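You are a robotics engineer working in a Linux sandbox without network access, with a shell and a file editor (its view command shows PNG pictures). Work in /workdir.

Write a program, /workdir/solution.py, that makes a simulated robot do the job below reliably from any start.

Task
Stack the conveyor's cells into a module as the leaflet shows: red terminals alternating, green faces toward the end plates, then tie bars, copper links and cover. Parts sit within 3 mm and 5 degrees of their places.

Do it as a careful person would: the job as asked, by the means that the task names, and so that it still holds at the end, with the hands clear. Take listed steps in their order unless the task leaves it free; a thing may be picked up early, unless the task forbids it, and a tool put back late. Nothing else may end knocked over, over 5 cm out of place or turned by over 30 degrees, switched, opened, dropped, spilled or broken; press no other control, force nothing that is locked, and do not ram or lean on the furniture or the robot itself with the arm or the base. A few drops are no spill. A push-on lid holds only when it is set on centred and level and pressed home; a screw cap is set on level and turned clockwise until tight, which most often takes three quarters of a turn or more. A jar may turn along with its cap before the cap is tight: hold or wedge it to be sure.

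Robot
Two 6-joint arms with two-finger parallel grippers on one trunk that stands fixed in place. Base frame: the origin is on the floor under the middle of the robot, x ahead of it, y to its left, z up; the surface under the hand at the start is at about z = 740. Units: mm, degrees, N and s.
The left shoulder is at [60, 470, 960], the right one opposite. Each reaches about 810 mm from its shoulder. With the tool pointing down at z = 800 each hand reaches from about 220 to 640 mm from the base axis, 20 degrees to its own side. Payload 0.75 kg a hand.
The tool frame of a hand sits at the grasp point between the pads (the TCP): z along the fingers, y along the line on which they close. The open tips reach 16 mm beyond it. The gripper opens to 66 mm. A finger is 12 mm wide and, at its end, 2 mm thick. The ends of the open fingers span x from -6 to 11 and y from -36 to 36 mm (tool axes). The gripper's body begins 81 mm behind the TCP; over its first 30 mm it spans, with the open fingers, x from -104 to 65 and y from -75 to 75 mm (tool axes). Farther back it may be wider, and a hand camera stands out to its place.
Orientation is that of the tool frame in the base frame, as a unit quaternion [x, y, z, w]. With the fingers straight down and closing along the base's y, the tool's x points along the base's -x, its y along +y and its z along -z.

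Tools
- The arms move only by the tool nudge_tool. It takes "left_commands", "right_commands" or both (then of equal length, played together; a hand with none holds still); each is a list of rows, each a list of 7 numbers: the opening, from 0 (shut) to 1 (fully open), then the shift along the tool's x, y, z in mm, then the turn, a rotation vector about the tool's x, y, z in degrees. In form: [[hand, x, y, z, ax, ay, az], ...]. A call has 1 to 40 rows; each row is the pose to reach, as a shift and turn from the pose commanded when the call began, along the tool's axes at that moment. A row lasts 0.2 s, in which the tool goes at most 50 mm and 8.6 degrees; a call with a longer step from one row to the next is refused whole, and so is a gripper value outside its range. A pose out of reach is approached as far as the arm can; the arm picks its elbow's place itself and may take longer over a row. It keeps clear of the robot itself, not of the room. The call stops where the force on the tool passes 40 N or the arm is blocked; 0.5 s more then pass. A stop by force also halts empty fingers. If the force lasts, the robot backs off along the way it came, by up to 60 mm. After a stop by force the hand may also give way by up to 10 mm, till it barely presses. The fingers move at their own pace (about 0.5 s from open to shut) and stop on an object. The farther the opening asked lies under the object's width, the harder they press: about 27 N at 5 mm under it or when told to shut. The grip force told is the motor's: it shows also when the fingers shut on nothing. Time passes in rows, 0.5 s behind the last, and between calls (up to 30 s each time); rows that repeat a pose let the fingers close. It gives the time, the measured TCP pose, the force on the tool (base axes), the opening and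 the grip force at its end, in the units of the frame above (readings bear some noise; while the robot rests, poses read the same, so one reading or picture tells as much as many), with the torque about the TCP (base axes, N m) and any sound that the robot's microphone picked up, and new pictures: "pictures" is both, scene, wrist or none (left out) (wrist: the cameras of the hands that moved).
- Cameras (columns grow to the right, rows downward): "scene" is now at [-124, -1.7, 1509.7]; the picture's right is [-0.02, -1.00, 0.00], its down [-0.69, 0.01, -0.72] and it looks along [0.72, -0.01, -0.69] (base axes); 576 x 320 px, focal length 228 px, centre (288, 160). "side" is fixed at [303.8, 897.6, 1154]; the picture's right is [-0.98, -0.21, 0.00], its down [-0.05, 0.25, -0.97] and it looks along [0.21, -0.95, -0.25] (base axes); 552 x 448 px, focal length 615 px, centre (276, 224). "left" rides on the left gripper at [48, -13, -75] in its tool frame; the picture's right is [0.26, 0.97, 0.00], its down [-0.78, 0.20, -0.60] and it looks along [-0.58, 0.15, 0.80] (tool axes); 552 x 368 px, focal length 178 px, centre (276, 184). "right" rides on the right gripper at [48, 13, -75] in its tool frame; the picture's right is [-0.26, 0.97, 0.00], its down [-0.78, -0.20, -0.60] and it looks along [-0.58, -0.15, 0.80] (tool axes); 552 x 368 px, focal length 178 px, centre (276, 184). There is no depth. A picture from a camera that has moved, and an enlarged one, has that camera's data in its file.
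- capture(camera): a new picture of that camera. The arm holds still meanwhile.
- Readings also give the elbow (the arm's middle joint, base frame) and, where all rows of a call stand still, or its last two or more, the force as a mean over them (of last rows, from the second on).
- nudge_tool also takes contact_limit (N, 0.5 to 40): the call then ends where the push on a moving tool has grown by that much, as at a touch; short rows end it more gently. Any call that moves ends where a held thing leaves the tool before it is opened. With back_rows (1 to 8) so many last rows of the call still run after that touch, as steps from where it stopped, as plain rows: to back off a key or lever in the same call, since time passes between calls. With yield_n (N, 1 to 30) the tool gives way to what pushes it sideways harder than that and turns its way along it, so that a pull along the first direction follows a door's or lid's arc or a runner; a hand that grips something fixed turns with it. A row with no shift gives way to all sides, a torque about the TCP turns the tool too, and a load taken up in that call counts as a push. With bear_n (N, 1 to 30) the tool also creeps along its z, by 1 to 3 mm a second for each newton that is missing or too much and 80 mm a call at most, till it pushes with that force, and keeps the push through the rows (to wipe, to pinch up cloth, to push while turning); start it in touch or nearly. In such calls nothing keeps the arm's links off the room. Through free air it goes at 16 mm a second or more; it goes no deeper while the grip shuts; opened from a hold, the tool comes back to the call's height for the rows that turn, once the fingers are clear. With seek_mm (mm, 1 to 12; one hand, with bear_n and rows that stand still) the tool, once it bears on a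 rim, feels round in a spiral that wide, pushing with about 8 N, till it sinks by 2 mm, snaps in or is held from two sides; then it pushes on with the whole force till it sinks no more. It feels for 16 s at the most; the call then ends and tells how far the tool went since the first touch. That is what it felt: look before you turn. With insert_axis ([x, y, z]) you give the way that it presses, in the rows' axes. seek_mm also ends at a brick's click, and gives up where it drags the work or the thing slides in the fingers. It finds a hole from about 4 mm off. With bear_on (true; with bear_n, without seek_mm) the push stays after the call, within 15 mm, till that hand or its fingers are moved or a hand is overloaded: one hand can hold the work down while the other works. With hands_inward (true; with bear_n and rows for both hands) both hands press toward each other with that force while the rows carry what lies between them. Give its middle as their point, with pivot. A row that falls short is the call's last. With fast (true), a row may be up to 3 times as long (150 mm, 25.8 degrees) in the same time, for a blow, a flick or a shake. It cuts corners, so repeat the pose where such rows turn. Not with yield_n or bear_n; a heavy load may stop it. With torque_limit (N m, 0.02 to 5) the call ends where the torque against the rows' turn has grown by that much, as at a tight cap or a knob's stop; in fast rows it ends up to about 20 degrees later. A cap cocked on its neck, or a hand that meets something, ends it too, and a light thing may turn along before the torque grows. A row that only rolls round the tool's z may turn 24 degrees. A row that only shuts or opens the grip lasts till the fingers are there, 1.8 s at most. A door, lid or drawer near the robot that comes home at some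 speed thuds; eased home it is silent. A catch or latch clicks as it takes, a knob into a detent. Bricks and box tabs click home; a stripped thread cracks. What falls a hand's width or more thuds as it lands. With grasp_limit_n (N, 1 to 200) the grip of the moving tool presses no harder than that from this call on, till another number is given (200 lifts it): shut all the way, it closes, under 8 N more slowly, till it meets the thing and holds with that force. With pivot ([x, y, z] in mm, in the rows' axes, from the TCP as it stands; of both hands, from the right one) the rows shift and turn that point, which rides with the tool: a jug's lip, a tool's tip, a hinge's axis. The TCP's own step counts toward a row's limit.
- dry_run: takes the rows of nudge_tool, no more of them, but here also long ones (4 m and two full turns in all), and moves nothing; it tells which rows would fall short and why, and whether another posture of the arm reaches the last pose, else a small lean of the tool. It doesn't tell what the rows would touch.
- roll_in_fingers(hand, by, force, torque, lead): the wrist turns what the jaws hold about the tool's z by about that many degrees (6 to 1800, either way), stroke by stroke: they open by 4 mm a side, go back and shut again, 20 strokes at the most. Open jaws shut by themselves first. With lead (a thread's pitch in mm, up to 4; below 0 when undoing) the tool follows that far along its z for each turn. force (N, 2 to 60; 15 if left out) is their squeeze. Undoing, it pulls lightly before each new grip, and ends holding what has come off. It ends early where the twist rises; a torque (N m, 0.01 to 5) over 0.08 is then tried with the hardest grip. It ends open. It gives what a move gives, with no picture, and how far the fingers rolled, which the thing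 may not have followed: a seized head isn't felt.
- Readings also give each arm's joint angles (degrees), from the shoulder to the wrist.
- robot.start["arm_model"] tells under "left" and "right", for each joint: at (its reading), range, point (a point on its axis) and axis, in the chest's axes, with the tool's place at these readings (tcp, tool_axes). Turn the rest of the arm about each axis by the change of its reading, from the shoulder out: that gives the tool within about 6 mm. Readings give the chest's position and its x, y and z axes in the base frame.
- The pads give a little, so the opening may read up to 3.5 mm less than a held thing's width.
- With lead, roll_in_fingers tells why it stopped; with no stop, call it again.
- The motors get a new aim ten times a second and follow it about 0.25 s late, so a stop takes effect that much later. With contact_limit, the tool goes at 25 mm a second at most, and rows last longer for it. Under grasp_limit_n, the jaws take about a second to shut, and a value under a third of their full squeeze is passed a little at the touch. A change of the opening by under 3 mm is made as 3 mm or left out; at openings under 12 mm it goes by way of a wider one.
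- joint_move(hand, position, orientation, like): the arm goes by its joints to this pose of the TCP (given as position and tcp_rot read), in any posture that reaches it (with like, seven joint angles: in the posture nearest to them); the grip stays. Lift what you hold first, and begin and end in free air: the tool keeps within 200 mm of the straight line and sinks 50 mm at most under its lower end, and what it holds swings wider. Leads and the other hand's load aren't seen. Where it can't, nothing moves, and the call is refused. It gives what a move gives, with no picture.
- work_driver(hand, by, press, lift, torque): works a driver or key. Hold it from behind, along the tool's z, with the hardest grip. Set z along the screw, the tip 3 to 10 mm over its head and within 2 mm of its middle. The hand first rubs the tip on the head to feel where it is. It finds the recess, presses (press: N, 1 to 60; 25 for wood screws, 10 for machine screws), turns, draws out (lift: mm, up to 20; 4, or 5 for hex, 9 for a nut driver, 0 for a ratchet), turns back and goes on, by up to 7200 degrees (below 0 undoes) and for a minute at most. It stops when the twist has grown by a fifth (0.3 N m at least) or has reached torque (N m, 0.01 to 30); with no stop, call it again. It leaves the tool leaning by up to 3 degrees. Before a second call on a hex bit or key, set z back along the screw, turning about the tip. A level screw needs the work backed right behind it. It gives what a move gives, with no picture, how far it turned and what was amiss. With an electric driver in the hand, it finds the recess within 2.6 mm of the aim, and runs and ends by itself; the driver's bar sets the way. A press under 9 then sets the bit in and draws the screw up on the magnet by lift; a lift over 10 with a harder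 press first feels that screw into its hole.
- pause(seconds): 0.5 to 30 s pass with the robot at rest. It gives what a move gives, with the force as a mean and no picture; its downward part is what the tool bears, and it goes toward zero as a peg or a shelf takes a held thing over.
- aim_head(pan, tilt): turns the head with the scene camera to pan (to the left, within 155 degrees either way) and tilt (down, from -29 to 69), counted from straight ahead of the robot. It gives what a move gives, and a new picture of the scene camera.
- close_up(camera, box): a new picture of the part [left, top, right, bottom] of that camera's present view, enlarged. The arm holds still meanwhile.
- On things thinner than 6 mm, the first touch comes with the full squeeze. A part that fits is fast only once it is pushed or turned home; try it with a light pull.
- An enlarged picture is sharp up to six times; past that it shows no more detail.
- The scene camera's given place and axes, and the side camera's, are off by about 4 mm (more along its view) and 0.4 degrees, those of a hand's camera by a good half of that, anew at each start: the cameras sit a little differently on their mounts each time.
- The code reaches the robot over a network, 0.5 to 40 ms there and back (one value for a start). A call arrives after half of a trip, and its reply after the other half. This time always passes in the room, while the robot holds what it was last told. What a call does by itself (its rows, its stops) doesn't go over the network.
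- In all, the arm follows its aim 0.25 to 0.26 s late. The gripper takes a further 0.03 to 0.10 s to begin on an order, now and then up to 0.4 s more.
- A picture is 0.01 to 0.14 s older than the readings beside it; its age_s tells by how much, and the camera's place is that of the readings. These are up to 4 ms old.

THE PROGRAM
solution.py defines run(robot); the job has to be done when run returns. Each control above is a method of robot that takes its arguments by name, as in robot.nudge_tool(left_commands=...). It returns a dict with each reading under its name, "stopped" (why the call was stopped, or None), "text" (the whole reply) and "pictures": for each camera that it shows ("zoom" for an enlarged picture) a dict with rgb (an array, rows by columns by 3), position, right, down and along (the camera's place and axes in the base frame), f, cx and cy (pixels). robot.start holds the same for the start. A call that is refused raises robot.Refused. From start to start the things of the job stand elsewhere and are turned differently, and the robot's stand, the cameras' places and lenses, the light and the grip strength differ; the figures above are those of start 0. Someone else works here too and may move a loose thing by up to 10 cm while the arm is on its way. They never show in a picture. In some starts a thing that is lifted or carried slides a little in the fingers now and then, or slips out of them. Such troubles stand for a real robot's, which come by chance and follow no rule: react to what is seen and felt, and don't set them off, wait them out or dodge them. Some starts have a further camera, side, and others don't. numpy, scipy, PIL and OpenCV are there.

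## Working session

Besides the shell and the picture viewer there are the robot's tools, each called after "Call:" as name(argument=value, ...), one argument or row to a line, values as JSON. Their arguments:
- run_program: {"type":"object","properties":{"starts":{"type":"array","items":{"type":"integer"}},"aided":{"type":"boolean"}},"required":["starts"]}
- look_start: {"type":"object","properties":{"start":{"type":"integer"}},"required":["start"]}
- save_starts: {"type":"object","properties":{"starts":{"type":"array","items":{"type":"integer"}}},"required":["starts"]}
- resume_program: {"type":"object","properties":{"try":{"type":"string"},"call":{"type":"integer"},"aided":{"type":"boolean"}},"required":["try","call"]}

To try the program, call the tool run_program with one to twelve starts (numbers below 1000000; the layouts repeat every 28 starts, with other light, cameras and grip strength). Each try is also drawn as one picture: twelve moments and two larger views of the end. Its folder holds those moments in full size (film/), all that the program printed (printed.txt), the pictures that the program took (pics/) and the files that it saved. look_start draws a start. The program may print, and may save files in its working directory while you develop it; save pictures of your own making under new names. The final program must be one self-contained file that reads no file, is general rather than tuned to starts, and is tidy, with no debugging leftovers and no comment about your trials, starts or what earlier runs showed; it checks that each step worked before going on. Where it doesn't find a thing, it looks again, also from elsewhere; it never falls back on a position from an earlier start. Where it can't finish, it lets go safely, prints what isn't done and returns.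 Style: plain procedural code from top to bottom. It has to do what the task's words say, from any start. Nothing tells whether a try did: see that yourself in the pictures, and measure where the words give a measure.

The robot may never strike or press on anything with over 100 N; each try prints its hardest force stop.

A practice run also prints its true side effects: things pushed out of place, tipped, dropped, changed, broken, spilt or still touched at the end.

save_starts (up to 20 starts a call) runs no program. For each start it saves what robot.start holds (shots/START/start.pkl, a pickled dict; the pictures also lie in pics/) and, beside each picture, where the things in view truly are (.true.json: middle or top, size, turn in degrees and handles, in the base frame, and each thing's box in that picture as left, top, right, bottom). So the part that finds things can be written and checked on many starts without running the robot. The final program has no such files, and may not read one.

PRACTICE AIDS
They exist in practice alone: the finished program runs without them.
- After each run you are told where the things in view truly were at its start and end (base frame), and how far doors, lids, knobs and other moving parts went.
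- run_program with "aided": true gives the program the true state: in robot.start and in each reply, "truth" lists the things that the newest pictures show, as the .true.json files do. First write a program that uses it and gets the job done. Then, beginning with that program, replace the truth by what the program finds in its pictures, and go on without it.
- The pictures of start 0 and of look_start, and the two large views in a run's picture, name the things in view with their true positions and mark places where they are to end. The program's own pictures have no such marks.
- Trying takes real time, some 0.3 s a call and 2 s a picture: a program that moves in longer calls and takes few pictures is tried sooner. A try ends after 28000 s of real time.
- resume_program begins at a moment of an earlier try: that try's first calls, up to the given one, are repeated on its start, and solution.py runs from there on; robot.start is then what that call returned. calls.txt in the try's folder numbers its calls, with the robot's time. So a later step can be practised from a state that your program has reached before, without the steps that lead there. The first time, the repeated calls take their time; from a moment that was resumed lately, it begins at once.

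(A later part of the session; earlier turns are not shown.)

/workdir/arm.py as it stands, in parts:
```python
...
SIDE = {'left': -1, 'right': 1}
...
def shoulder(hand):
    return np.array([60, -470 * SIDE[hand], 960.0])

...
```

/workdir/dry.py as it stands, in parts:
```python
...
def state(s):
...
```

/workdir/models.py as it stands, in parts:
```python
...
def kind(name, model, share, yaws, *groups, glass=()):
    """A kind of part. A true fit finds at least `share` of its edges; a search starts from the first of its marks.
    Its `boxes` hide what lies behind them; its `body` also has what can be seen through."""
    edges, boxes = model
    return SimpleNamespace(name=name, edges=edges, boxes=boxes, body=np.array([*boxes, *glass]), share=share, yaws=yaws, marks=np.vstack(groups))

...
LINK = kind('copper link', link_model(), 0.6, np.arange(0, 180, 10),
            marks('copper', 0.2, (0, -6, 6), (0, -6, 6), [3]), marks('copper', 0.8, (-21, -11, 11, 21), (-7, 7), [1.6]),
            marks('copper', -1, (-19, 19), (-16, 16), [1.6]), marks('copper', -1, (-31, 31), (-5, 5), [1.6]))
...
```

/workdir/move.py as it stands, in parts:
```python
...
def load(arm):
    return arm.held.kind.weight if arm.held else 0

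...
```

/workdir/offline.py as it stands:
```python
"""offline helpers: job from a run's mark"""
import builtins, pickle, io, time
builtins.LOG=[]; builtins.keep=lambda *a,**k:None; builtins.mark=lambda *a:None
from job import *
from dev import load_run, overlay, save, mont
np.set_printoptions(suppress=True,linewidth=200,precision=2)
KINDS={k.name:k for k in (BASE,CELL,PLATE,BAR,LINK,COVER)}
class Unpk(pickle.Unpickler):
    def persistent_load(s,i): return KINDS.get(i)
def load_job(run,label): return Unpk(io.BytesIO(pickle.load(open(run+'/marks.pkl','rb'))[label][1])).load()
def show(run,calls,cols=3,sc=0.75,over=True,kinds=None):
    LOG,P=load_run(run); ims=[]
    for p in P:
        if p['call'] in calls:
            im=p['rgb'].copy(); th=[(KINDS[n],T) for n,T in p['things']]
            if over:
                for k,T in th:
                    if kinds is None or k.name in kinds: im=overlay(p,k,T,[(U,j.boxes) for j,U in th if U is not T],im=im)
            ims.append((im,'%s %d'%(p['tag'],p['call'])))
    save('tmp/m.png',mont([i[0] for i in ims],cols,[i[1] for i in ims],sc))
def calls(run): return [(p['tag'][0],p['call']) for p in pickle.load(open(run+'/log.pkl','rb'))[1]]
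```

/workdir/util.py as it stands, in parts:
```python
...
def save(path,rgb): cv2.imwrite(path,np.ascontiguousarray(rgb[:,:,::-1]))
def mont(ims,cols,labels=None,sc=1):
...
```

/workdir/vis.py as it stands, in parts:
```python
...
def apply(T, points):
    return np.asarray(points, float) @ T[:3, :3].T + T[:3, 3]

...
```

View /workdir/tmp/m.png

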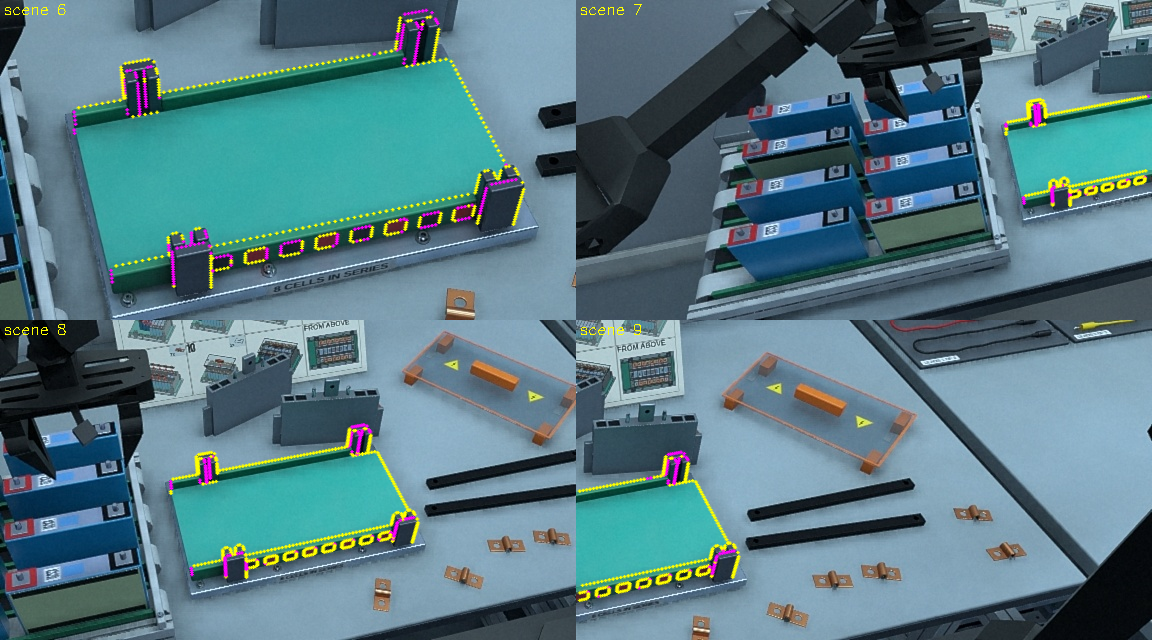

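```bash
cd /workdir && python3 - <<'E'
import pickle
s=pickle.load(open('shots/20/start.pkl','rb')); print(s['left_joint angles'],s['left_position'],s['left_tcp_rot'])
E
cat > top.py <<'E'
"""top view of states: top.py starts..."""
import sys
from dry import *
def top(job):
    im=np.full((560,1000,3),235,np.uint8); c=lambda p:np.rint(np.c_[450-p[:,1]*0.8-130,(820-p[:,0])*0.8]).astype(np.int32)
    for T,bs,col in [(T,b[:1],(200,200,120)) for T,b in job.furniture]+[(t.pose,t.kind.body if t.kind is not LINK else [((-24.5,-10,0),(24.5,10,2))],{'cell':(0,0,255),'copper link':(200,100,0),'cover':(255,120,0)}.get(t.kind.name,(60,60,60))) for t in job.things]:
        for b in bs: cv2.polylines(im,[cv2.convexHull(c(apply(T,list(product(*np.array(b).T)))))],True,col,1)
    lo,hi=job.table; cv2.polylines(im,[c(apply(job.base.pose,[(lo[0],lo[1],0),(lo[0],hi[1],0),(hi[0],hi[1],0),(hi[0],lo[1],0)]))],True,(0,200,0),1)
    for h in SIDE:
        for r in (600,700): cv2.circle(im,tuple(int(v) for v in c(shoulder(h)[None])[0]),int(r*0.8),(255,160,160),1)
    return im
if __name__=='__main__':
    save('tmp/m.png',mont([top(state(s)) for s in sys.argv[1:]],2,sys.argv[1:],0.75))
E
python3 top.py 11 12 22 6; cat tmp/dry11.txt | head -30;  grep -v cell tmp/dry22.txt | head -40
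```

```text
[57.9, 45.5, 0.0, 35.9, 0.1, 99.7, 57.5] [351.2, 5.7, 973.3] [0.003, 1.0, 0.008, -0.005]
PLAN r c9 L45 q44>8 end plate [ 642.25 -296.95  740.  ]
  prepare end plate inf inf
  prepare tie bar 4.4 None
  prepare tie bar 4.4 None
  prepare copper link 4.8 None
  prepare copper link 4.4 None
  prepare copper link 4.4 None
  prepare copper link 4.4 None
  prepare copper link 5.1 None
  prepare copper link 4.4 None
  prepare copper link 4.8 None
  prepare cover 5.8 None
PLAN r c11 L30 q47H>50H(4,9,24) cell [337.27 113.43 790.  ]
PLAN r c4 L8 q31>25t11/96 cell [ 461.75 -185.92  764.  ]
PLAN l c12 L8 q30>29(-120,308,50) cell [409.37 113.21 790.  ]
PLAN r c10 L30a5 q45H>51Ht8/54 cell [337.27 113.43 790.  ]
PLAN l c11 L45 q28>57H(-36,69,24) cell [338.32 279.17 790.  ]
PLAN r c4 L8 q32>30t11/87 cell [ 421.95 -125.79  764.  ]
PLAN r c9 L8 q32>26(-178,-531,0) copper link [ 279.71 -160.25  740.  ]
PLAN l c10 L15 q38H>52H(-156,99,0) cell [481.61 113.17 790.  ]
PLAN r c4 L8 q32>42Ht11/66 cell [302.05 -95.38 740.  ]
PLAN l c9 L15 q13>52H(-156,99,0) cell [409.96 278.85 790.  ]
PLAN r c4 L8 q32>37Ht11/75 cell [302.05 -95.38 740.  ]
PLAN l c10 L15 q37H>52H(-156,99,0) cell [554.47 278.83 790.  ]
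PLAN r c4 L8 q25>41Ht11/68 cell [302.05 -95.38 740.  ]
PLAN l c11 L15a5 q49H>52H(-156,99,0) cell [553.57 112.95 790.  ]
PLAN r c4 L8 q32>45Ht11/60 cell [302.05 -95.38 740.  ]
PLAN l c9 L15 q24>52H(-156,99,0) cell [482.27 278.97 790.  ]
PLAN r c4 L8 q25>50Ht11/50 cell [302.05 -95.38 740.  ]
NO PLAN end plate [625.87 -89.93 740.  ]
PLAN r c9 L30x q37>26(-173,-450,0) end plate [ 647.97 -332.51  740.  ]
PLAN r c4 L8 q14>31 end plate [ 332.48 -693.34  740.  ]
  prepare end plate 20.9 15.7
PLAN r c16 L52x q46H>57H(107,-210,0) end plate [ 668.86 -145.28  740.  ]
  prepare end plate 5.3 None
  prepare tie bar 4.4 None
  prepare tie bar 4.4 None
  prepare copper link 4.6 None
  prepare copper link 7.3 None
  prepare copper link 4.6 None
  prepare copper link 4.8 None
  prepare copper link inf inf
  prepare copper link 4.6 None
  prepare copper link 4.6 None
  prepare cover 5.8 None
PLAN r c5 L8 q40>43 end plate [ 612.33 -453.16  740.  ]
PLAN r c4 L8 q31>42 tie bar [ 460.28 -554.35  740.  ]
PLAN r c4 L8 q37>32 tie bar [ 501.01 -598.8   740.  ]
PLAN r c9 L8 q20>53 copper link [ 350.17 -334.37  740.  ]
PLAN r c6 L8 q20>45 copper link [ 341.25 -409.58  740.  ]
PLAN r c6 L8 q27>45 copper link [ 413.29 -532.2   740.  ]
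PLAN r c6 L8 q22>37 copper link [ 346.32 -568.72  740.  ]
PLAN r c6 L8 q27>33 copper link [ 375.82 -635.33  740.  ]
PLAN r c6 L8 q39>23 copper link [ 412.6  -718.01  740.  ]
NO PLAN copper link [ 396.71 -408.27  740.  ]
build: no copper link could be put in its place
Not done, as these parts are missing: copper link, cover
```

View /workdir/tmp/m.png

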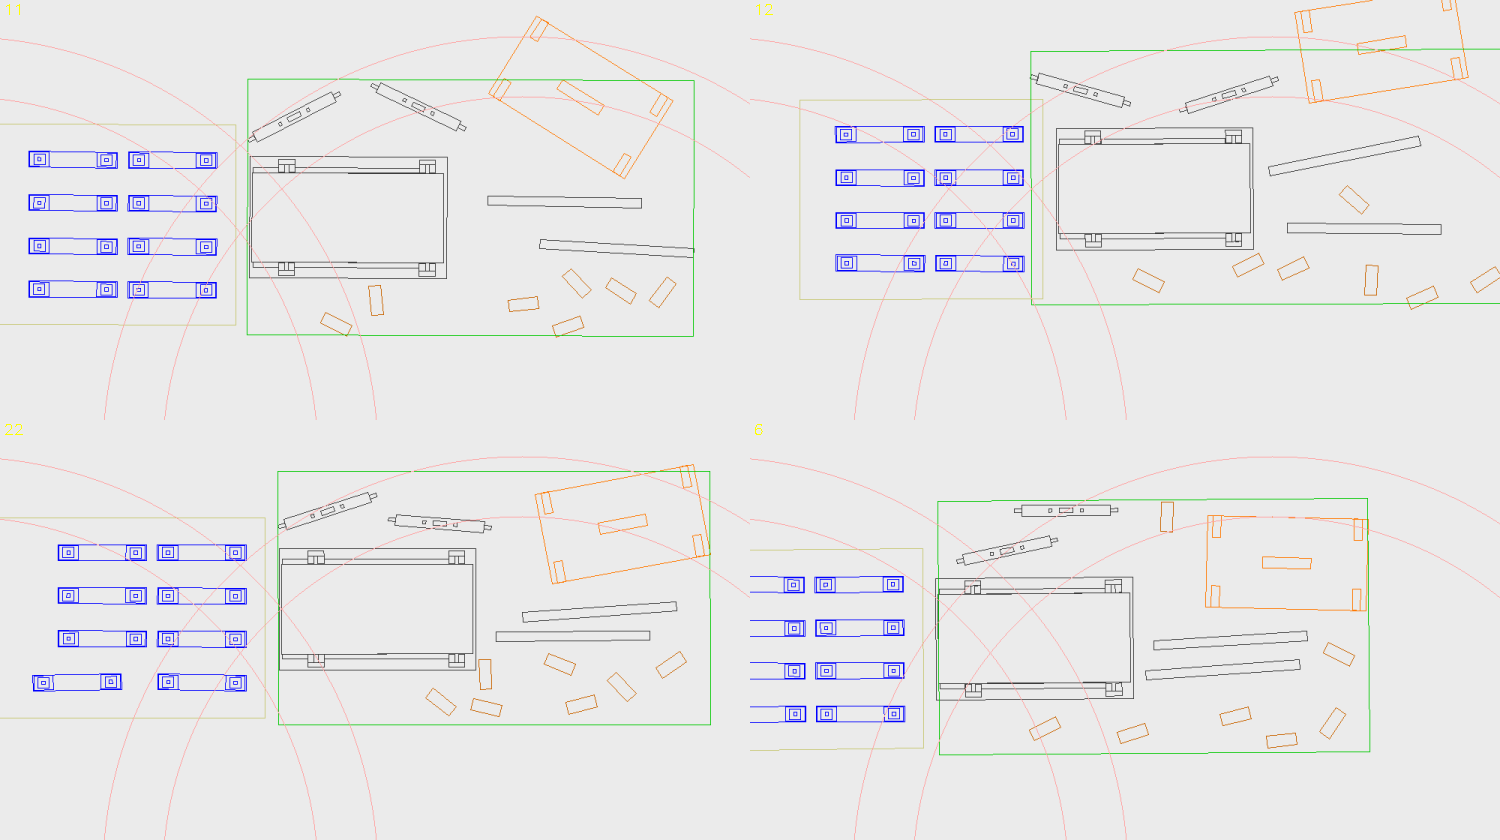

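```bash
cd /workdir && ls && wc -l vis.py models.py arm.py see.py move.py plan.py hand.py find.py job.py harness* mk && cat mk
```

```text
a.py
arm.py
ba0.py
ba1.py
bak5
build.py
cal1.py
cal2.py
dev.py
dry.py
exp_a.py
exp_b.py
exp_c.py
exp_d.py
fake.py
find.py
g2.py
g_base.py
g_cell.py
g_parts.py
hand.py
harness.py
job.py
kin.py
lint.py
mk
models.py
mont.py
move.py
offline.py
pics
plan.py
plot.py
runs
see.py
shots
sim_plan.py
solution.py
start0
sub.py
t1.py
t2.py
tmp
top.py
util.py
vis.py
  243 vis.py
  108 models.py
   52 arm.py
   90 see.py
  243 move.py
  197 plan.py
  227 hand.py
  119 find.py
  167 job.py
   56 harness.py
    2 mk
 1504 total
#!/bin/sh
python3 build.py "$@" vis.py models.py arm.py see.py move.py plan.py hand.py find.py job.py
```

```bash
cd /workdir && cat job.py
```

```text
from find import *

def tilted(home, angle):
    """A cell leaning away from its neighbour on its far edge, which leaves room for the finger between them."""
    edge = home[:3, 3] + 13.25 * Y
    return pose(edge - 0.4 * Y, turn(-angle * X)) @ pose(-edge) @ home

def slots(job):
    """The module's places in the leaflet's order. A part is let go at one of the `seats` and comes to rest at one of the `homes`."""
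    def slot(kind, place, yaw, entry, tolerance, centring, aside=0, holders=(), half=0, green=False):
        homes = [pose(place, turn(angle * Z)) for angle in ([yaw] if kind is CELL else [yaw, yaw + 180])]
        seats = [tilted(homes[0], angle) for angle in (8.5, 11)] if kind is CELL else homes
        return SimpleNamespace(kind=kind, homes=job.base.pose @ homes, seats=job.base.pose @ seats, entry=entry, tolerance=tolerance, centring=centring,
                               aside=aside, green=green, holders=holders, points=apply(job.base.pose @ homes[0], [(-half, 0, 15), (half, 0, 15)]))
    plates = [slot(PLATE, (0, side * PLATE_Y, FLOOR), 0, 39.8, (1, 0.4, 1.2, 0.6, 0.6, 0.3), (0.6, 1.5, 1.5, 1.5, 1, 1), 12 * side) for side in (-1, 1)]
    cells = [slot(CELL, (0, (k - 3.5) * PITCH, FLOOR), 0 if k % 2 else 180, 13.3, (0.4, 1.5, 1.2, 1, 0.5, 0.6), (1, 0.45, 1.5, 1, 1, 0.5), 14, green=k in (0, 7))
             for k in range(8)]
    bars = [slot(BAR, (x, 0, FLOOR + DECK), 90, 16, (0.4, 0.4, 1.2, 0.4, 1, 0.25), (0.6, 0.6, 1.5, 0.6, 1.5, 0.4), holders=(0, 9), half=PLATE_Y) for x in (26, -26)]
    links = [slot(LINK, (-56 if k % 2 else 56, (k - 3) * PITCH, FLOOR + 95.3), 90, 8.5, (0.5, 0.5, 1.2, 2, 2, 1.5), (0.55, 0.55, 1.5, 2, 2, 1.5),
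                  holders=(k + 1, k + 2), half=PITCH / 2) for k in (6, 4, 2, 0, 5, 3, 1)]
    cover = slot(COVER, (0, 0, FLOOR + DECK), 90, 9.5, (0.4, 0.4, 1.2, 0.4, 0.6, 0.25), (0.6, 0.6, 1.5, 0.6, 1, 0.4), holders=(0, 9), half=PLATE_Y)
    return [plates[0], *cells, plates[1], *bars, *links, cover]

def finished(job):
    """The cells and plates that are still to come, in their places."""
    return [part(slot.kind, slot.homes[0]) for slot in job.slots[len(job.stack):10]]

def obstacle(boxes, T):
    return part(SimpleNamespace(body=np.array(boxes)), T)

def carry(job, thing, leg, slot):
    """Carries out a planned leg. A part that comes to its seat joins the stack if it is then seen to be in its place."""
    arm = leg.arm
    print('PLAN', desc(job, thing, leg), thing.kind.name, thing.pose[:3, 3])  #dbg
    make_room(job, arm)
    take(job, arm, thing, leg.grasp)
    if not leg.last:
        return set_down(job, arm, leg.goal)
    insert(job, arm, slot, leg.goal)
    if not inspect(job, arm, [thing] + (job.stack[:-4:-1] if len(job.stack) < 10 else slot.mates)):
        lose(job, thing)
        raise Mishap(f'the {thing.kind.name} is not seen in its place')
    miss, thing.moved = difference(thing.pose, thing.home), True
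    need(np.hypot(*miss[:2]) < 2.6 and abs(miss[5]) < 4 or thing.kind is CELL or len(thing.failures) > 1, f'the {thing.kind.name} is off its place')
    thing.fixed = True
    job.stack.append(thing)

def put_aside(job, arm):
    """Empties a hand: on a free spot, else where its thing was taken from, else right below."""
    if arm.held and not slipped(arm):
        leg = plan(job, arm.held, next(slot.seats for slot in job.slots[len(job.stack):] if slot.kind is arm.held.kind), job.things, [job.base])
        if leg.cost < np.inf:
            attempt(set_down, job, arm, leg.goal)
    if arm.held and not slipped(arm):
        attempt(set_down, job, arm, arm.source)
    if arm.held:
        attempt(give_up, job, arm)

def transfer(job, thing, leg, slot=None):
    """Tries a leg. After a mishap it empties the hand and looks for what is lost."""
    if not attempt(carry, job, thing, leg, slot):
        print('FAILED')  #dbg
        thing.failures.append((leg.arm.name, leg.grasp.index))
        put_aside(job, leg.arm)
    leg.arm.offset = pose()
    if not job.searched:
        search(job)

def clear_way(job, leg, thing):
    """Moves a link out of the place where a leg ends. Tells whether there was one."""
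    room = obstacle(thing.kind.body + [[-22], [22]], leg.goal)
    for link in loose(job, LINK):
        if headroom(relief(job, [room])[0], link.pose[None], LINK.edges[:, :3])[0] < -20:
            shift = plan(job, link, job.slots[-2].seats, job.things, [room] + finished(job))
            if shift.cost < np.inf:
                transfer(job, link, shift)
                return True
    return False

def prepare(job):
    """Brings forward the parts that the stack of cells would shut off, and keeps the table before it free."""
    front = obstacle([((-300, -100, 0), (100, 200, 5))], job.base.pose)
    for slot in job.slots[9], job.slots[10], job.slots[12], job.slots[-1]:
        stack = finished(job)[:8 if slot.kind is PLATE else 9]
        for thing in loose(job, slot.kind):
            for _ in range(4):
                waiting = plan(job, thing, slot.seats, apart_from(job.things, *loose(job, CELL)) + stack).cost
                leg = plan(job, thing, slot.seats, job.things, stack + [front]) if waiting > 9 and not job.lost else None
                print('  prepare', thing.kind.name, round(waiting, 1), leg and round(leg.cost, 1))  #dbg
                if leg is None or leg.cost > waiting - 1 or leg.cost == np.inf:
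                    break
                transfer(job, thing, leg)

def choose(job, slot):
    """The loose parts that suit a slot, with their first legs, as far as needed to find an easy one. Parts under way come first."""
    front, choices = job.base.pose[:2, 3] - (150, 0), []
    for thing in sorted(loose(job, slot.kind), key=lambda thing: (not thing.moved, np.linalg.norm(thing.pose[:2, 3] - front))):
        if thing.green == slot.green and not (choices and choices[-1][1].cost < 12):
            choices.append((thing, plan(job, thing, slot.seats, job.things)))
    return choices

def fill(job, slot):
    """Brings the part that is easiest to fetch to a slot, trying anew after mishaps. Tells whether it is seated."""
    slot.mates, count = [job.stack[k] for k in slot.holders], len(job.stack)
    for _ in range(14):
        if not job.searched or not any(thing.green == slot.green for thing in loose(job, slot.kind)):
            search(job)
        choices = choose(job, slot)
        if not choices or slot.kind is CELL and job.greens < 2:
            return False
        thing, leg = min(choices, key=lambda choice: choice[1].cost)
        if leg.cost > 12 and slot.kind is not LINK:
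            easier = plan(job, thing, slot.seats, apart_from(job.things, *loose(job, LINK)))
            if easier.cost < leg.cost - 2 and clear_way(job, easier, thing):
                continue
        if leg.cost == np.inf:
            print('NO PLAN', thing.kind.name, thing.pose[:3, 3])  #dbg
            return False
        transfer(job, thing, leg, slot)
        if len(job.stack) > count:
            return True
    return False

def get_ready(job):
    """Clears the view, finds the parts and measures the arms against them."""
    for arm in job.arms:
        jump(job, arm, arm.q - (0, 10, -4, 0, 0, 0))
        arm.parked = jump(job, arm, reading_for(arm, park_pose(arm)))
    need(any(survey(job, pan, tilt) for pan, tilt in ((-14, 48), (10, 44), (-38, 44))), 'the fixture and the cells are not seen')
    cells, job.slots = loose(job, CELL), slots(job)
    job.searched = not job.lost and job.greens == 2
    mark(job, 'seen')  #dbg
    if LAST < 0: return  #dbg
    marks = [(cells, pose(np.mean([cell.pose[:3, 3] for cell in cells], 0))), ([job.base], job.base.pose)]
    for arm, order in zip(job.arms, (marks, marks[::-1])):
        need(any(calibrate(job, arm, *mark) for mark in order), f'the {arm.name} camera does not show enough')

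def build(job):
    """Fills the slots in their order."""
    for slot in job.slots[len(job.stack):]:
        if len(job.stack) >= LAST: return  #dbg
        mark(job, 's%d' % len(job.stack))  #dbg
        if len(job.stack) == 1:
            prepare(job)
            mark(job, 'p')  #dbg
        need(fill(job, slot), f'no {slot.kind.name} could be put in its place')

def run(robot):
    arms = [new_arm(hand, as_picture(robot.start['pictures'][hand])) for hand in SIDE]
    job = SimpleNamespace(robot=robot, arms=arms, things=[], furniture=[], stack=[])
    mark(job, 'start')  #dbg
    note(job, robot.start)
    if not attempt(get_ready, job):
        print('Not done: nothing was stacked.')
        return
    go_on(job)  #dbg
def go_on(job):  #dbg
    if not attempt(build, job):
        print('Not done, as these parts are missing:', ', '.join(slot.kind.name for slot in job.slots[len(job.stack):]))
    for arm in job.arms:
        put_aside(job, arm)
        attempt(park, job, arm)
LAST = -1  #dbg
def desc(job,thing,leg):  #dbg
    qa=reading_for(leg.arm,thing.pose@leg.grasp.reach); qb=reading_for(leg.arm,leg.goal@leg.grasp.hold); w=thing.kind.weight  #dbg
    lean=np.degrees(np.arccos(-leg.grasp.hold[2,2])); ask=np.linalg.norm(rotvec((inv(leg.grasp.hold)@leg.grasp.reach)[:3,:3]))  #dbg
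    return '%s c%.0f L%.0f%s%s q%.0f%s>%.0f%s%s'%(leg.arm.name[0],leg.cost,lean,'x' if not leg.grasp.seats else '','a%.0f'%ask if ask>1 else '',qa[1],'H'*int(too_heavy(leg.arm,qa,w)),qb[1],'H'*int(too_heavy(leg.arm,qb,w)),('t%.0f/%.0f'%(np.degrees(np.arccos(leg.goal[2,2])),qb[2]) if thing.kind is CELL else '') if leg.last else '(%.0f,%.0f,%.0f)'%tuple(leg.goal[:3,3]-job.base.pose[:3,3]))  #dbg
```

```bash
cd /workdir && cat plan.py
```

```text
from move import *
CORNER, GRID, MARGINS = np.array([0, -1100]), (1000, 1900), (1, 6, 18)

def grasps(width, room, low, across=0, leans=45, rolls=(0,), yaws=(0,), seats=True, first=0):
    """Ways to grip a part with the fingertips down to `low`. The tool comes to `reach` in the part's frame;
    if that is askew, the part turns in line with the pads as they shut, which gives `hold`. `index` numbers the holds."""
    found = []
    for (index, (flip, lean)), roll, yaw in product(enumerate(product((0, 180), np.arange(-leans, leans + 1, 7.5)), first), rolls, yaws):
        R = turn(across * Z) @ turn(lean * Y) @ turn(flip * Z) @ DOWN
        touch = Z * (low + 6.4 * abs(R[2, 0]) - 4 * R[2, 2])
        hold = pose(touch - R @ (0, 0, 12), R)
        reach = pose(touch, turn(yaw * Z) @ turn(across * Z) @ turn(roll * X) @ turn(-across * Z)) @ pose(-touch) @ hold
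        slant = np.degrees(np.arccos(-(R @ MOUNT['left'][:3, 2])[2]))
        found.append(SimpleNamespace(reach=reach, hold=hold, index=index, width=width, gap=width + room + abs(yaw) / 3, seats=seats,
                                     straight=roll == yaw == 0, cost=(lean / 30) ** 2 + (roll / 5) ** 2 + (yaw / 8) ** 2 + (slant / 50) ** 4))
    return found

ROLLS, YAWS = (0, -5, 5, -10, 10), (0, -10, 10, -20, 20, -30, 30)
# A kind's weight is in N; its ease is how far the fingers open to leave it in its seat.
CELL.weight, CELL.ease, CELL.grasps = 7.3, 4.5, grasps(26.5, 18, 76, leans=60, rolls=ROLLS, yaws=YAWS[:5])
PLATE.weight, PLATE.ease, PLATE.grasps = 4.7, 10, grasps(8, 20, 100, 0, 60, yaws=YAWS) + grasps(22.6, 11, 109, 90, 75, yaws=YAWS, seats=False, first=34)
BAR.weight, BAR.ease, BAR.grasps = 1, 9, grasps(16, 12, 3.5, yaws=YAWS[:5])
LINK.weight, LINK.ease, LINK.grasps = 0.1, 9, grasps(20, 12, 1.2, yaws=YAWS[:3])
COVER.weight, COVER.ease, COVER.grasps = 1.5, 14, grasps(18.4, 20, 27, rolls=ROLLS, yaws=YAWS)

def relief(job, things):
    """Height maps of the things and the furniture, one for each of MARGINS by which they are widened."""
    blocks = [(T, box) for T, boxes in [(thing.pose, thing.kind.body) for thing in things] + job.furniture for box in boxes]
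    blocks = [apply(T, list(product(*box.T))) for T, box in blocks]
    height = np.full(GRID, TABLE, np.float32)
    for corners in sorted(blocks, key=lambda corners: corners[:, 2].max()):
        cv2.fillConvexPoly(height, cv2.convexHull(np.rint(corners[:, :2] - CORNER)[:, ::-1].astype(np.int32)), corners[:, 2].max())
    return [cv2.dilate(height, np.ones((2 * margin + 1,) * 2)) for margin in MARGINS]

def headroom(height, poses, points):
    """For each pose, how far the points in its frame stay above a height map."""
    room = np.zeros(len(poses))
    for k in range(0, len(poses), 500):
        x, y, z = (poses[k:k + 500, :3] @ np.c_[points, np.ones(len(points))].T).transpose(1, 0, 2)
        room[k:k + 500] = (z - height[np.clip(x - CORNER[0] + 0.5, 0, GRID[0] - 1).astype(int), np.clip(y - CORNER[1] + 0.5, 0, GRID[1] - 1).astype(int)]).min(1)
    return room

def backed(T, distance):
    """Tool poses drawn back, midway between straight up and along the fingers."""
    return pose(distance * unit(Z - T[..., :3, 2])) @ T

def trouble(arm, poses, gaps, ground):
    """How awkward tool poses are for want of reach and room; infinite where they are impossible."""
    worst = np.maximum(strain(reading_for(arm, poses)), strain(reading_for(arm, lifted(poses, 25))))
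    cost = np.where(worst < 0, (np.clip(worst + 14, 0, 14) / 11) ** 2, np.inf)
    for gap in set(gaps):
        fingers = finger_points(gap)
        for points, margin, needed, price in (HAND_POINTS, 1, 5, np.inf), (HAND_POINTS, 2, 15, 1), (fingers, 0, 0.3, np.inf), (fingers, 1, 0.3, 1):
            index = np.flatnonzero((cost < np.inf) & (gaps == gap))
            room = headroom(ground[margin], poses[index], points)
            if price == np.inf:
                room = np.minimum(room, headroom(ground[margin], backed(poses[index], 35), points))
            cost[index[room < needed]] += price
    return cost

def spots(job, thing, ground):
    """Free places where a thing can be set down for a new grip."""
    lo, hi = job.table
    poses = np.array([job.base.pose @ pose((x, y, 0), turn(yaw * Z)) for x in np.arange(lo[0], hi[0], 20) for y in np.arange(lo[1], hi[1], 30)
                      for yaw in range(0, 360, 30)])
    ends = thing.kind.edges[:, :2].max(0) + 4
    foot = shell([((*-ends, 0), (*ends, 0))], 16)
    local = (inv(job.base.pose) @ poses)[:, :2] @ np.c_[foot, np.ones(len(foot))].T
    on_table, on_floor = ((local.min(2) > lo) & (local.max(2) < hi)).all(1), (np.abs(local - [[0], [15]]).max(2) < (74, 155)).all(1)
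    poses = np.concatenate([poses[on_table], lifted(poses[on_floor], FLOOR)])
    poses = poses[headroom(ground[2], poses, foot) > -1]
    if thing.kind is CELL or thing.kind is PLATE:
        poses = np.concatenate([poses, job.lanes[headroom(ground[1], job.lanes, foot) > -30]])
    return poses[np.linalg.norm(poses[:, :2, 3] - thing.pose[:2, 3], axis=1) > 30]

def column(arm, q, low, capped):
    """Readings from q straight up, as far as they go. The shoulder angle stays over `low`; if capped, it does not grow."""
    foot, path = arm.grip if arm.held else pose(), [q]
    for T in lifted(tool(arm, q), np.arange(12, 330, 12)):
        q = posture(arm, T, low, q[1] if capped else 90)
        if np.linalg.norm((tool(arm, q) @ foot - T @ foot)[:3, 3]) > 12 + len(path):
            break
        path.append(q)

def crossings(arm, a, b):
    """Ways between two readings: two on which the tool turns about the vertical, and the plain one by the joints."""
    shares = np.linspace(0, 1, int(np.abs(b - a).max() / 2) + 8)
    plain = a + np.outer(shares, b - a)
    T = chain(arm.name, plain)
    change = T[-1, :3, :3] @ T[0, :3, :3].T
    yaw = np.degrees(np.arctan2(change[1, 0] - change[0, 1], change[0, 0] + change[1, 1]))
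    for yaw in (yaw, yaw - np.copysign(360, yaw)):
        R = turn(np.outer(shares, yaw * Z)) @ turn(np.outer(shares, rotvec(turn(-yaw * Z) @ change))) @ T[0, :3, :3]
        path = joints(arm.name, pose(T[:, :3, 3] + 200 * (R - T[:, :3, :3])[:, :, 2], R))
        if np.abs(np.diff(path, axis=0)).max() < 20 and np.abs(path).max() < 171:
            yield np.clip(path, LOWEST - 3, HIGHEST + 3)
    yield plain

def route(arm, start, end, ground):
    """The lowest way up, over everything and down between two readings: the room that it leaves, and its legs."""
    points = np.vstack([HAND_POINTS, finger_points(arm.gap)[::2]] + ([apply(arm.grip, shell(arm.held.kind.body, 20))] if arm.held else []))
    heavy = too_heavy(arm, np.array([start, end]), load(arm))
    columns = [column(arm, q, start[1] if heavy[0] else -90, heavy.any()) for q in (start, end)]
    heights, best = [np.maximum.accumulate(tool(arm, path)[:, 2, 3]) for path in columns], (-np.inf, None)
    for level in np.arange(min(h[0] for h in heights), max(h[-1] for h in heights) + 20, 20):
        up, down = (path[:np.searchsorted(h, level - 1) + 1] for path, h in zip(columns, heights))
        over = next(crossings(arm, up[-1], down[-1]))
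        if over[-1, 1] > over[0, 1] - 1 or not too_heavy(arm, over, load(arm)).any():
            room = headroom(ground[2], tool(arm, over), points).min()
            if room > best[0] + 1:
                best = room, [up, over, down[::-1]]
            if room > 22:
                break
    return best

def rate(arm, places, holds, gaps, ground, weight):
    """For each place and hold: the trouble, the shoulder's angle, and the least angle at which a way from there may end."""
    poses = (places[:, None] @ np.array([hold.hold for hold in holds])).reshape(-1, 4, 4)
    q = reading_for(arm, lifted(poses, 10))
    least = np.where(too_heavy(arm, q, weight), q[:, 1] + 2, -99)
    return np.reshape([trouble(arm, poses, np.tile(gaps, len(places)), ground), q[:, 1], least], (3, len(places), -1))

def cheapest(targets, least):
    """For each hold and each of its least angles, the lowest cost among the rated targets with so large an angle."""
    costs = []
    for (cost, angle, _), bounds in zip(targets.transpose(2, 0, 1), least.T):
        order = np.argsort(-angle)
        costs.append(np.minimum.accumulate(np.r_[np.inf, cost[order]])[np.searchsorted(-angle[order], -bounds)])
    return np.transpose(costs)

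def plan(job, thing, seats, things, later=()):
    """The cheapest way of a thing among the things to one of the seats, by up to three stops where it is gripped anew.
    With things that come `later`, it makes a stop before they come.
    Gives the first leg: the whole cost, the arm, the grasp, where the thing goes, and whether that is its seat."""
    ground = relief(job, apart_from(things, thing))
    coming = relief(job, apart_from(things, thing) + later) if later else ground
    ways, weight = thing.kind.grasps, thing.kind.weight
    holds, starts = [way for way in ways if way.straight], []
    prices, gaps = np.transpose([(hold.cost, hold.gap) for hold in holds])
    for arm in job.arms:
        if arm.held is thing:
            starts = [(arm, arm.grasp, 0, arm.q, inv(arm.grip))]
            break
        reaches = thing.pose @ np.array([way.reach for way in ways])
        costs = trouble(arm, reaches, np.array([way.gap for way in ways]), ground)
        costs += 6 * (headroom(ground[0], reaches @ np.linalg.inv([way.hold for way in ways]), shell(thing.kind.boxes[:1], 25)) < -35)
        costs += [4 + way.cost + 2 * thing.failures.count((arm.name, way.index)) for way in ways]
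        starts += [(arm, way, cost, q, way.hold) for way, cost, q in zip(ways, costs, reading_for(arm, reaches)) if cost < np.inf]

    def first_leg(places, targets, last):
        legs = []
        for arm, way, cost, q, hold in starts:
            total, angle, _ = targets[arm is job.arms[1]][:, :, way.index]
            total = cost + (np.where(angle > q[1] + 2, total + q[1] / 30, np.inf) if too_heavy(arm, q, weight) else total)
            legs += [(total[k], arm, way, q, hold, places[k]) for k in np.argsort(total)[:12:4] if total[k] < np.inf]
        for cost, arm, way, q, hold, place in sorted(legs, key=lambda leg: leg[0])[:40]:
            laden = SimpleNamespace(**{**vars(arm), 'held': thing, 'grip': inv(hold), 'gap': way.width})
            if route(laden, q, reading_for(arm, lifted(place, 25) @ hold), ground)[0] > 8:
                return SimpleNamespace(cost=cost, arm=arm, grasp=way, goal=place, last=last)
        return SimpleNamespace(cost=np.inf)
    seating = [rate(arm, seats, holds, [hold.width + thing.kind.ease for hold in holds], coming, weight) for arm in job.arms]
    for rated in seating:
        rated[0] = 1.5 * rated[0] + np.where([hold.seats for hold in holds], prices, np.inf)
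    best = SimpleNamespace(cost=np.inf) if later else first_leg(seats, seating, True)
    if best.cost > 9 and starts and len(stops := spots(job, thing, coming)):
        there, targets = [rate(arm, stops, holds, gaps, coming, weight) for arm in job.arms], seating
        for _ in range(3):
            rest = np.min([(rated[0] + 4 + prices + cheapest(aims, rated[2])).min(1) for rated, aims in zip(there, targets)], 0)
            onward = [np.stack([rated[0] + rest[:, None], *rated[1:]]) for rated in there]
            targets = [np.concatenate(both, 1) for both in zip(seating, onward)]
        best = min(best, first_leg(stops, onward, False), key=lambda leg: leg.cost)
    return best

def travel(job, arm, T, high=90):
    """Takes the hand and what it holds up, over everything and down to T."""
    if arm.adrift and not arm.held:
        glide(job, arm, lifted(tool(arm), 40))
        jump(job, arm, arm.q)
    low = arm.q[1] if too_heavy(arm, arm.q, load(arm)) else -90
    room, legs = route(arm, arm.q, posture(arm, T, low, max(low, high)), relief(job, apart_from(job.things, arm.held)))
    print('  travel', arm.name, round(room, 0), legs and np.array([legs[0][0], legs[1][0], legs[1][-1], legs[2][-1]])[:, [1, 2, 4]].round().tolist())  #dbg
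    need(room > -5, 'there is no free way for the hand')
    follow(job, arm, legs, 200)

def park_pose(arm):
    return pose((200, -740 * SIDE[arm.name], 1080), DOWN)

def park(job, arm):
    if not arm.parked:
        arm.offset = pose()
        travel(job, arm, park_pose(arm))
        arm.parked = True

def make_room(job, arm):
    """Gets the other arm out of the way."""
    park(job, *apart_from(job.arms, arm))
```

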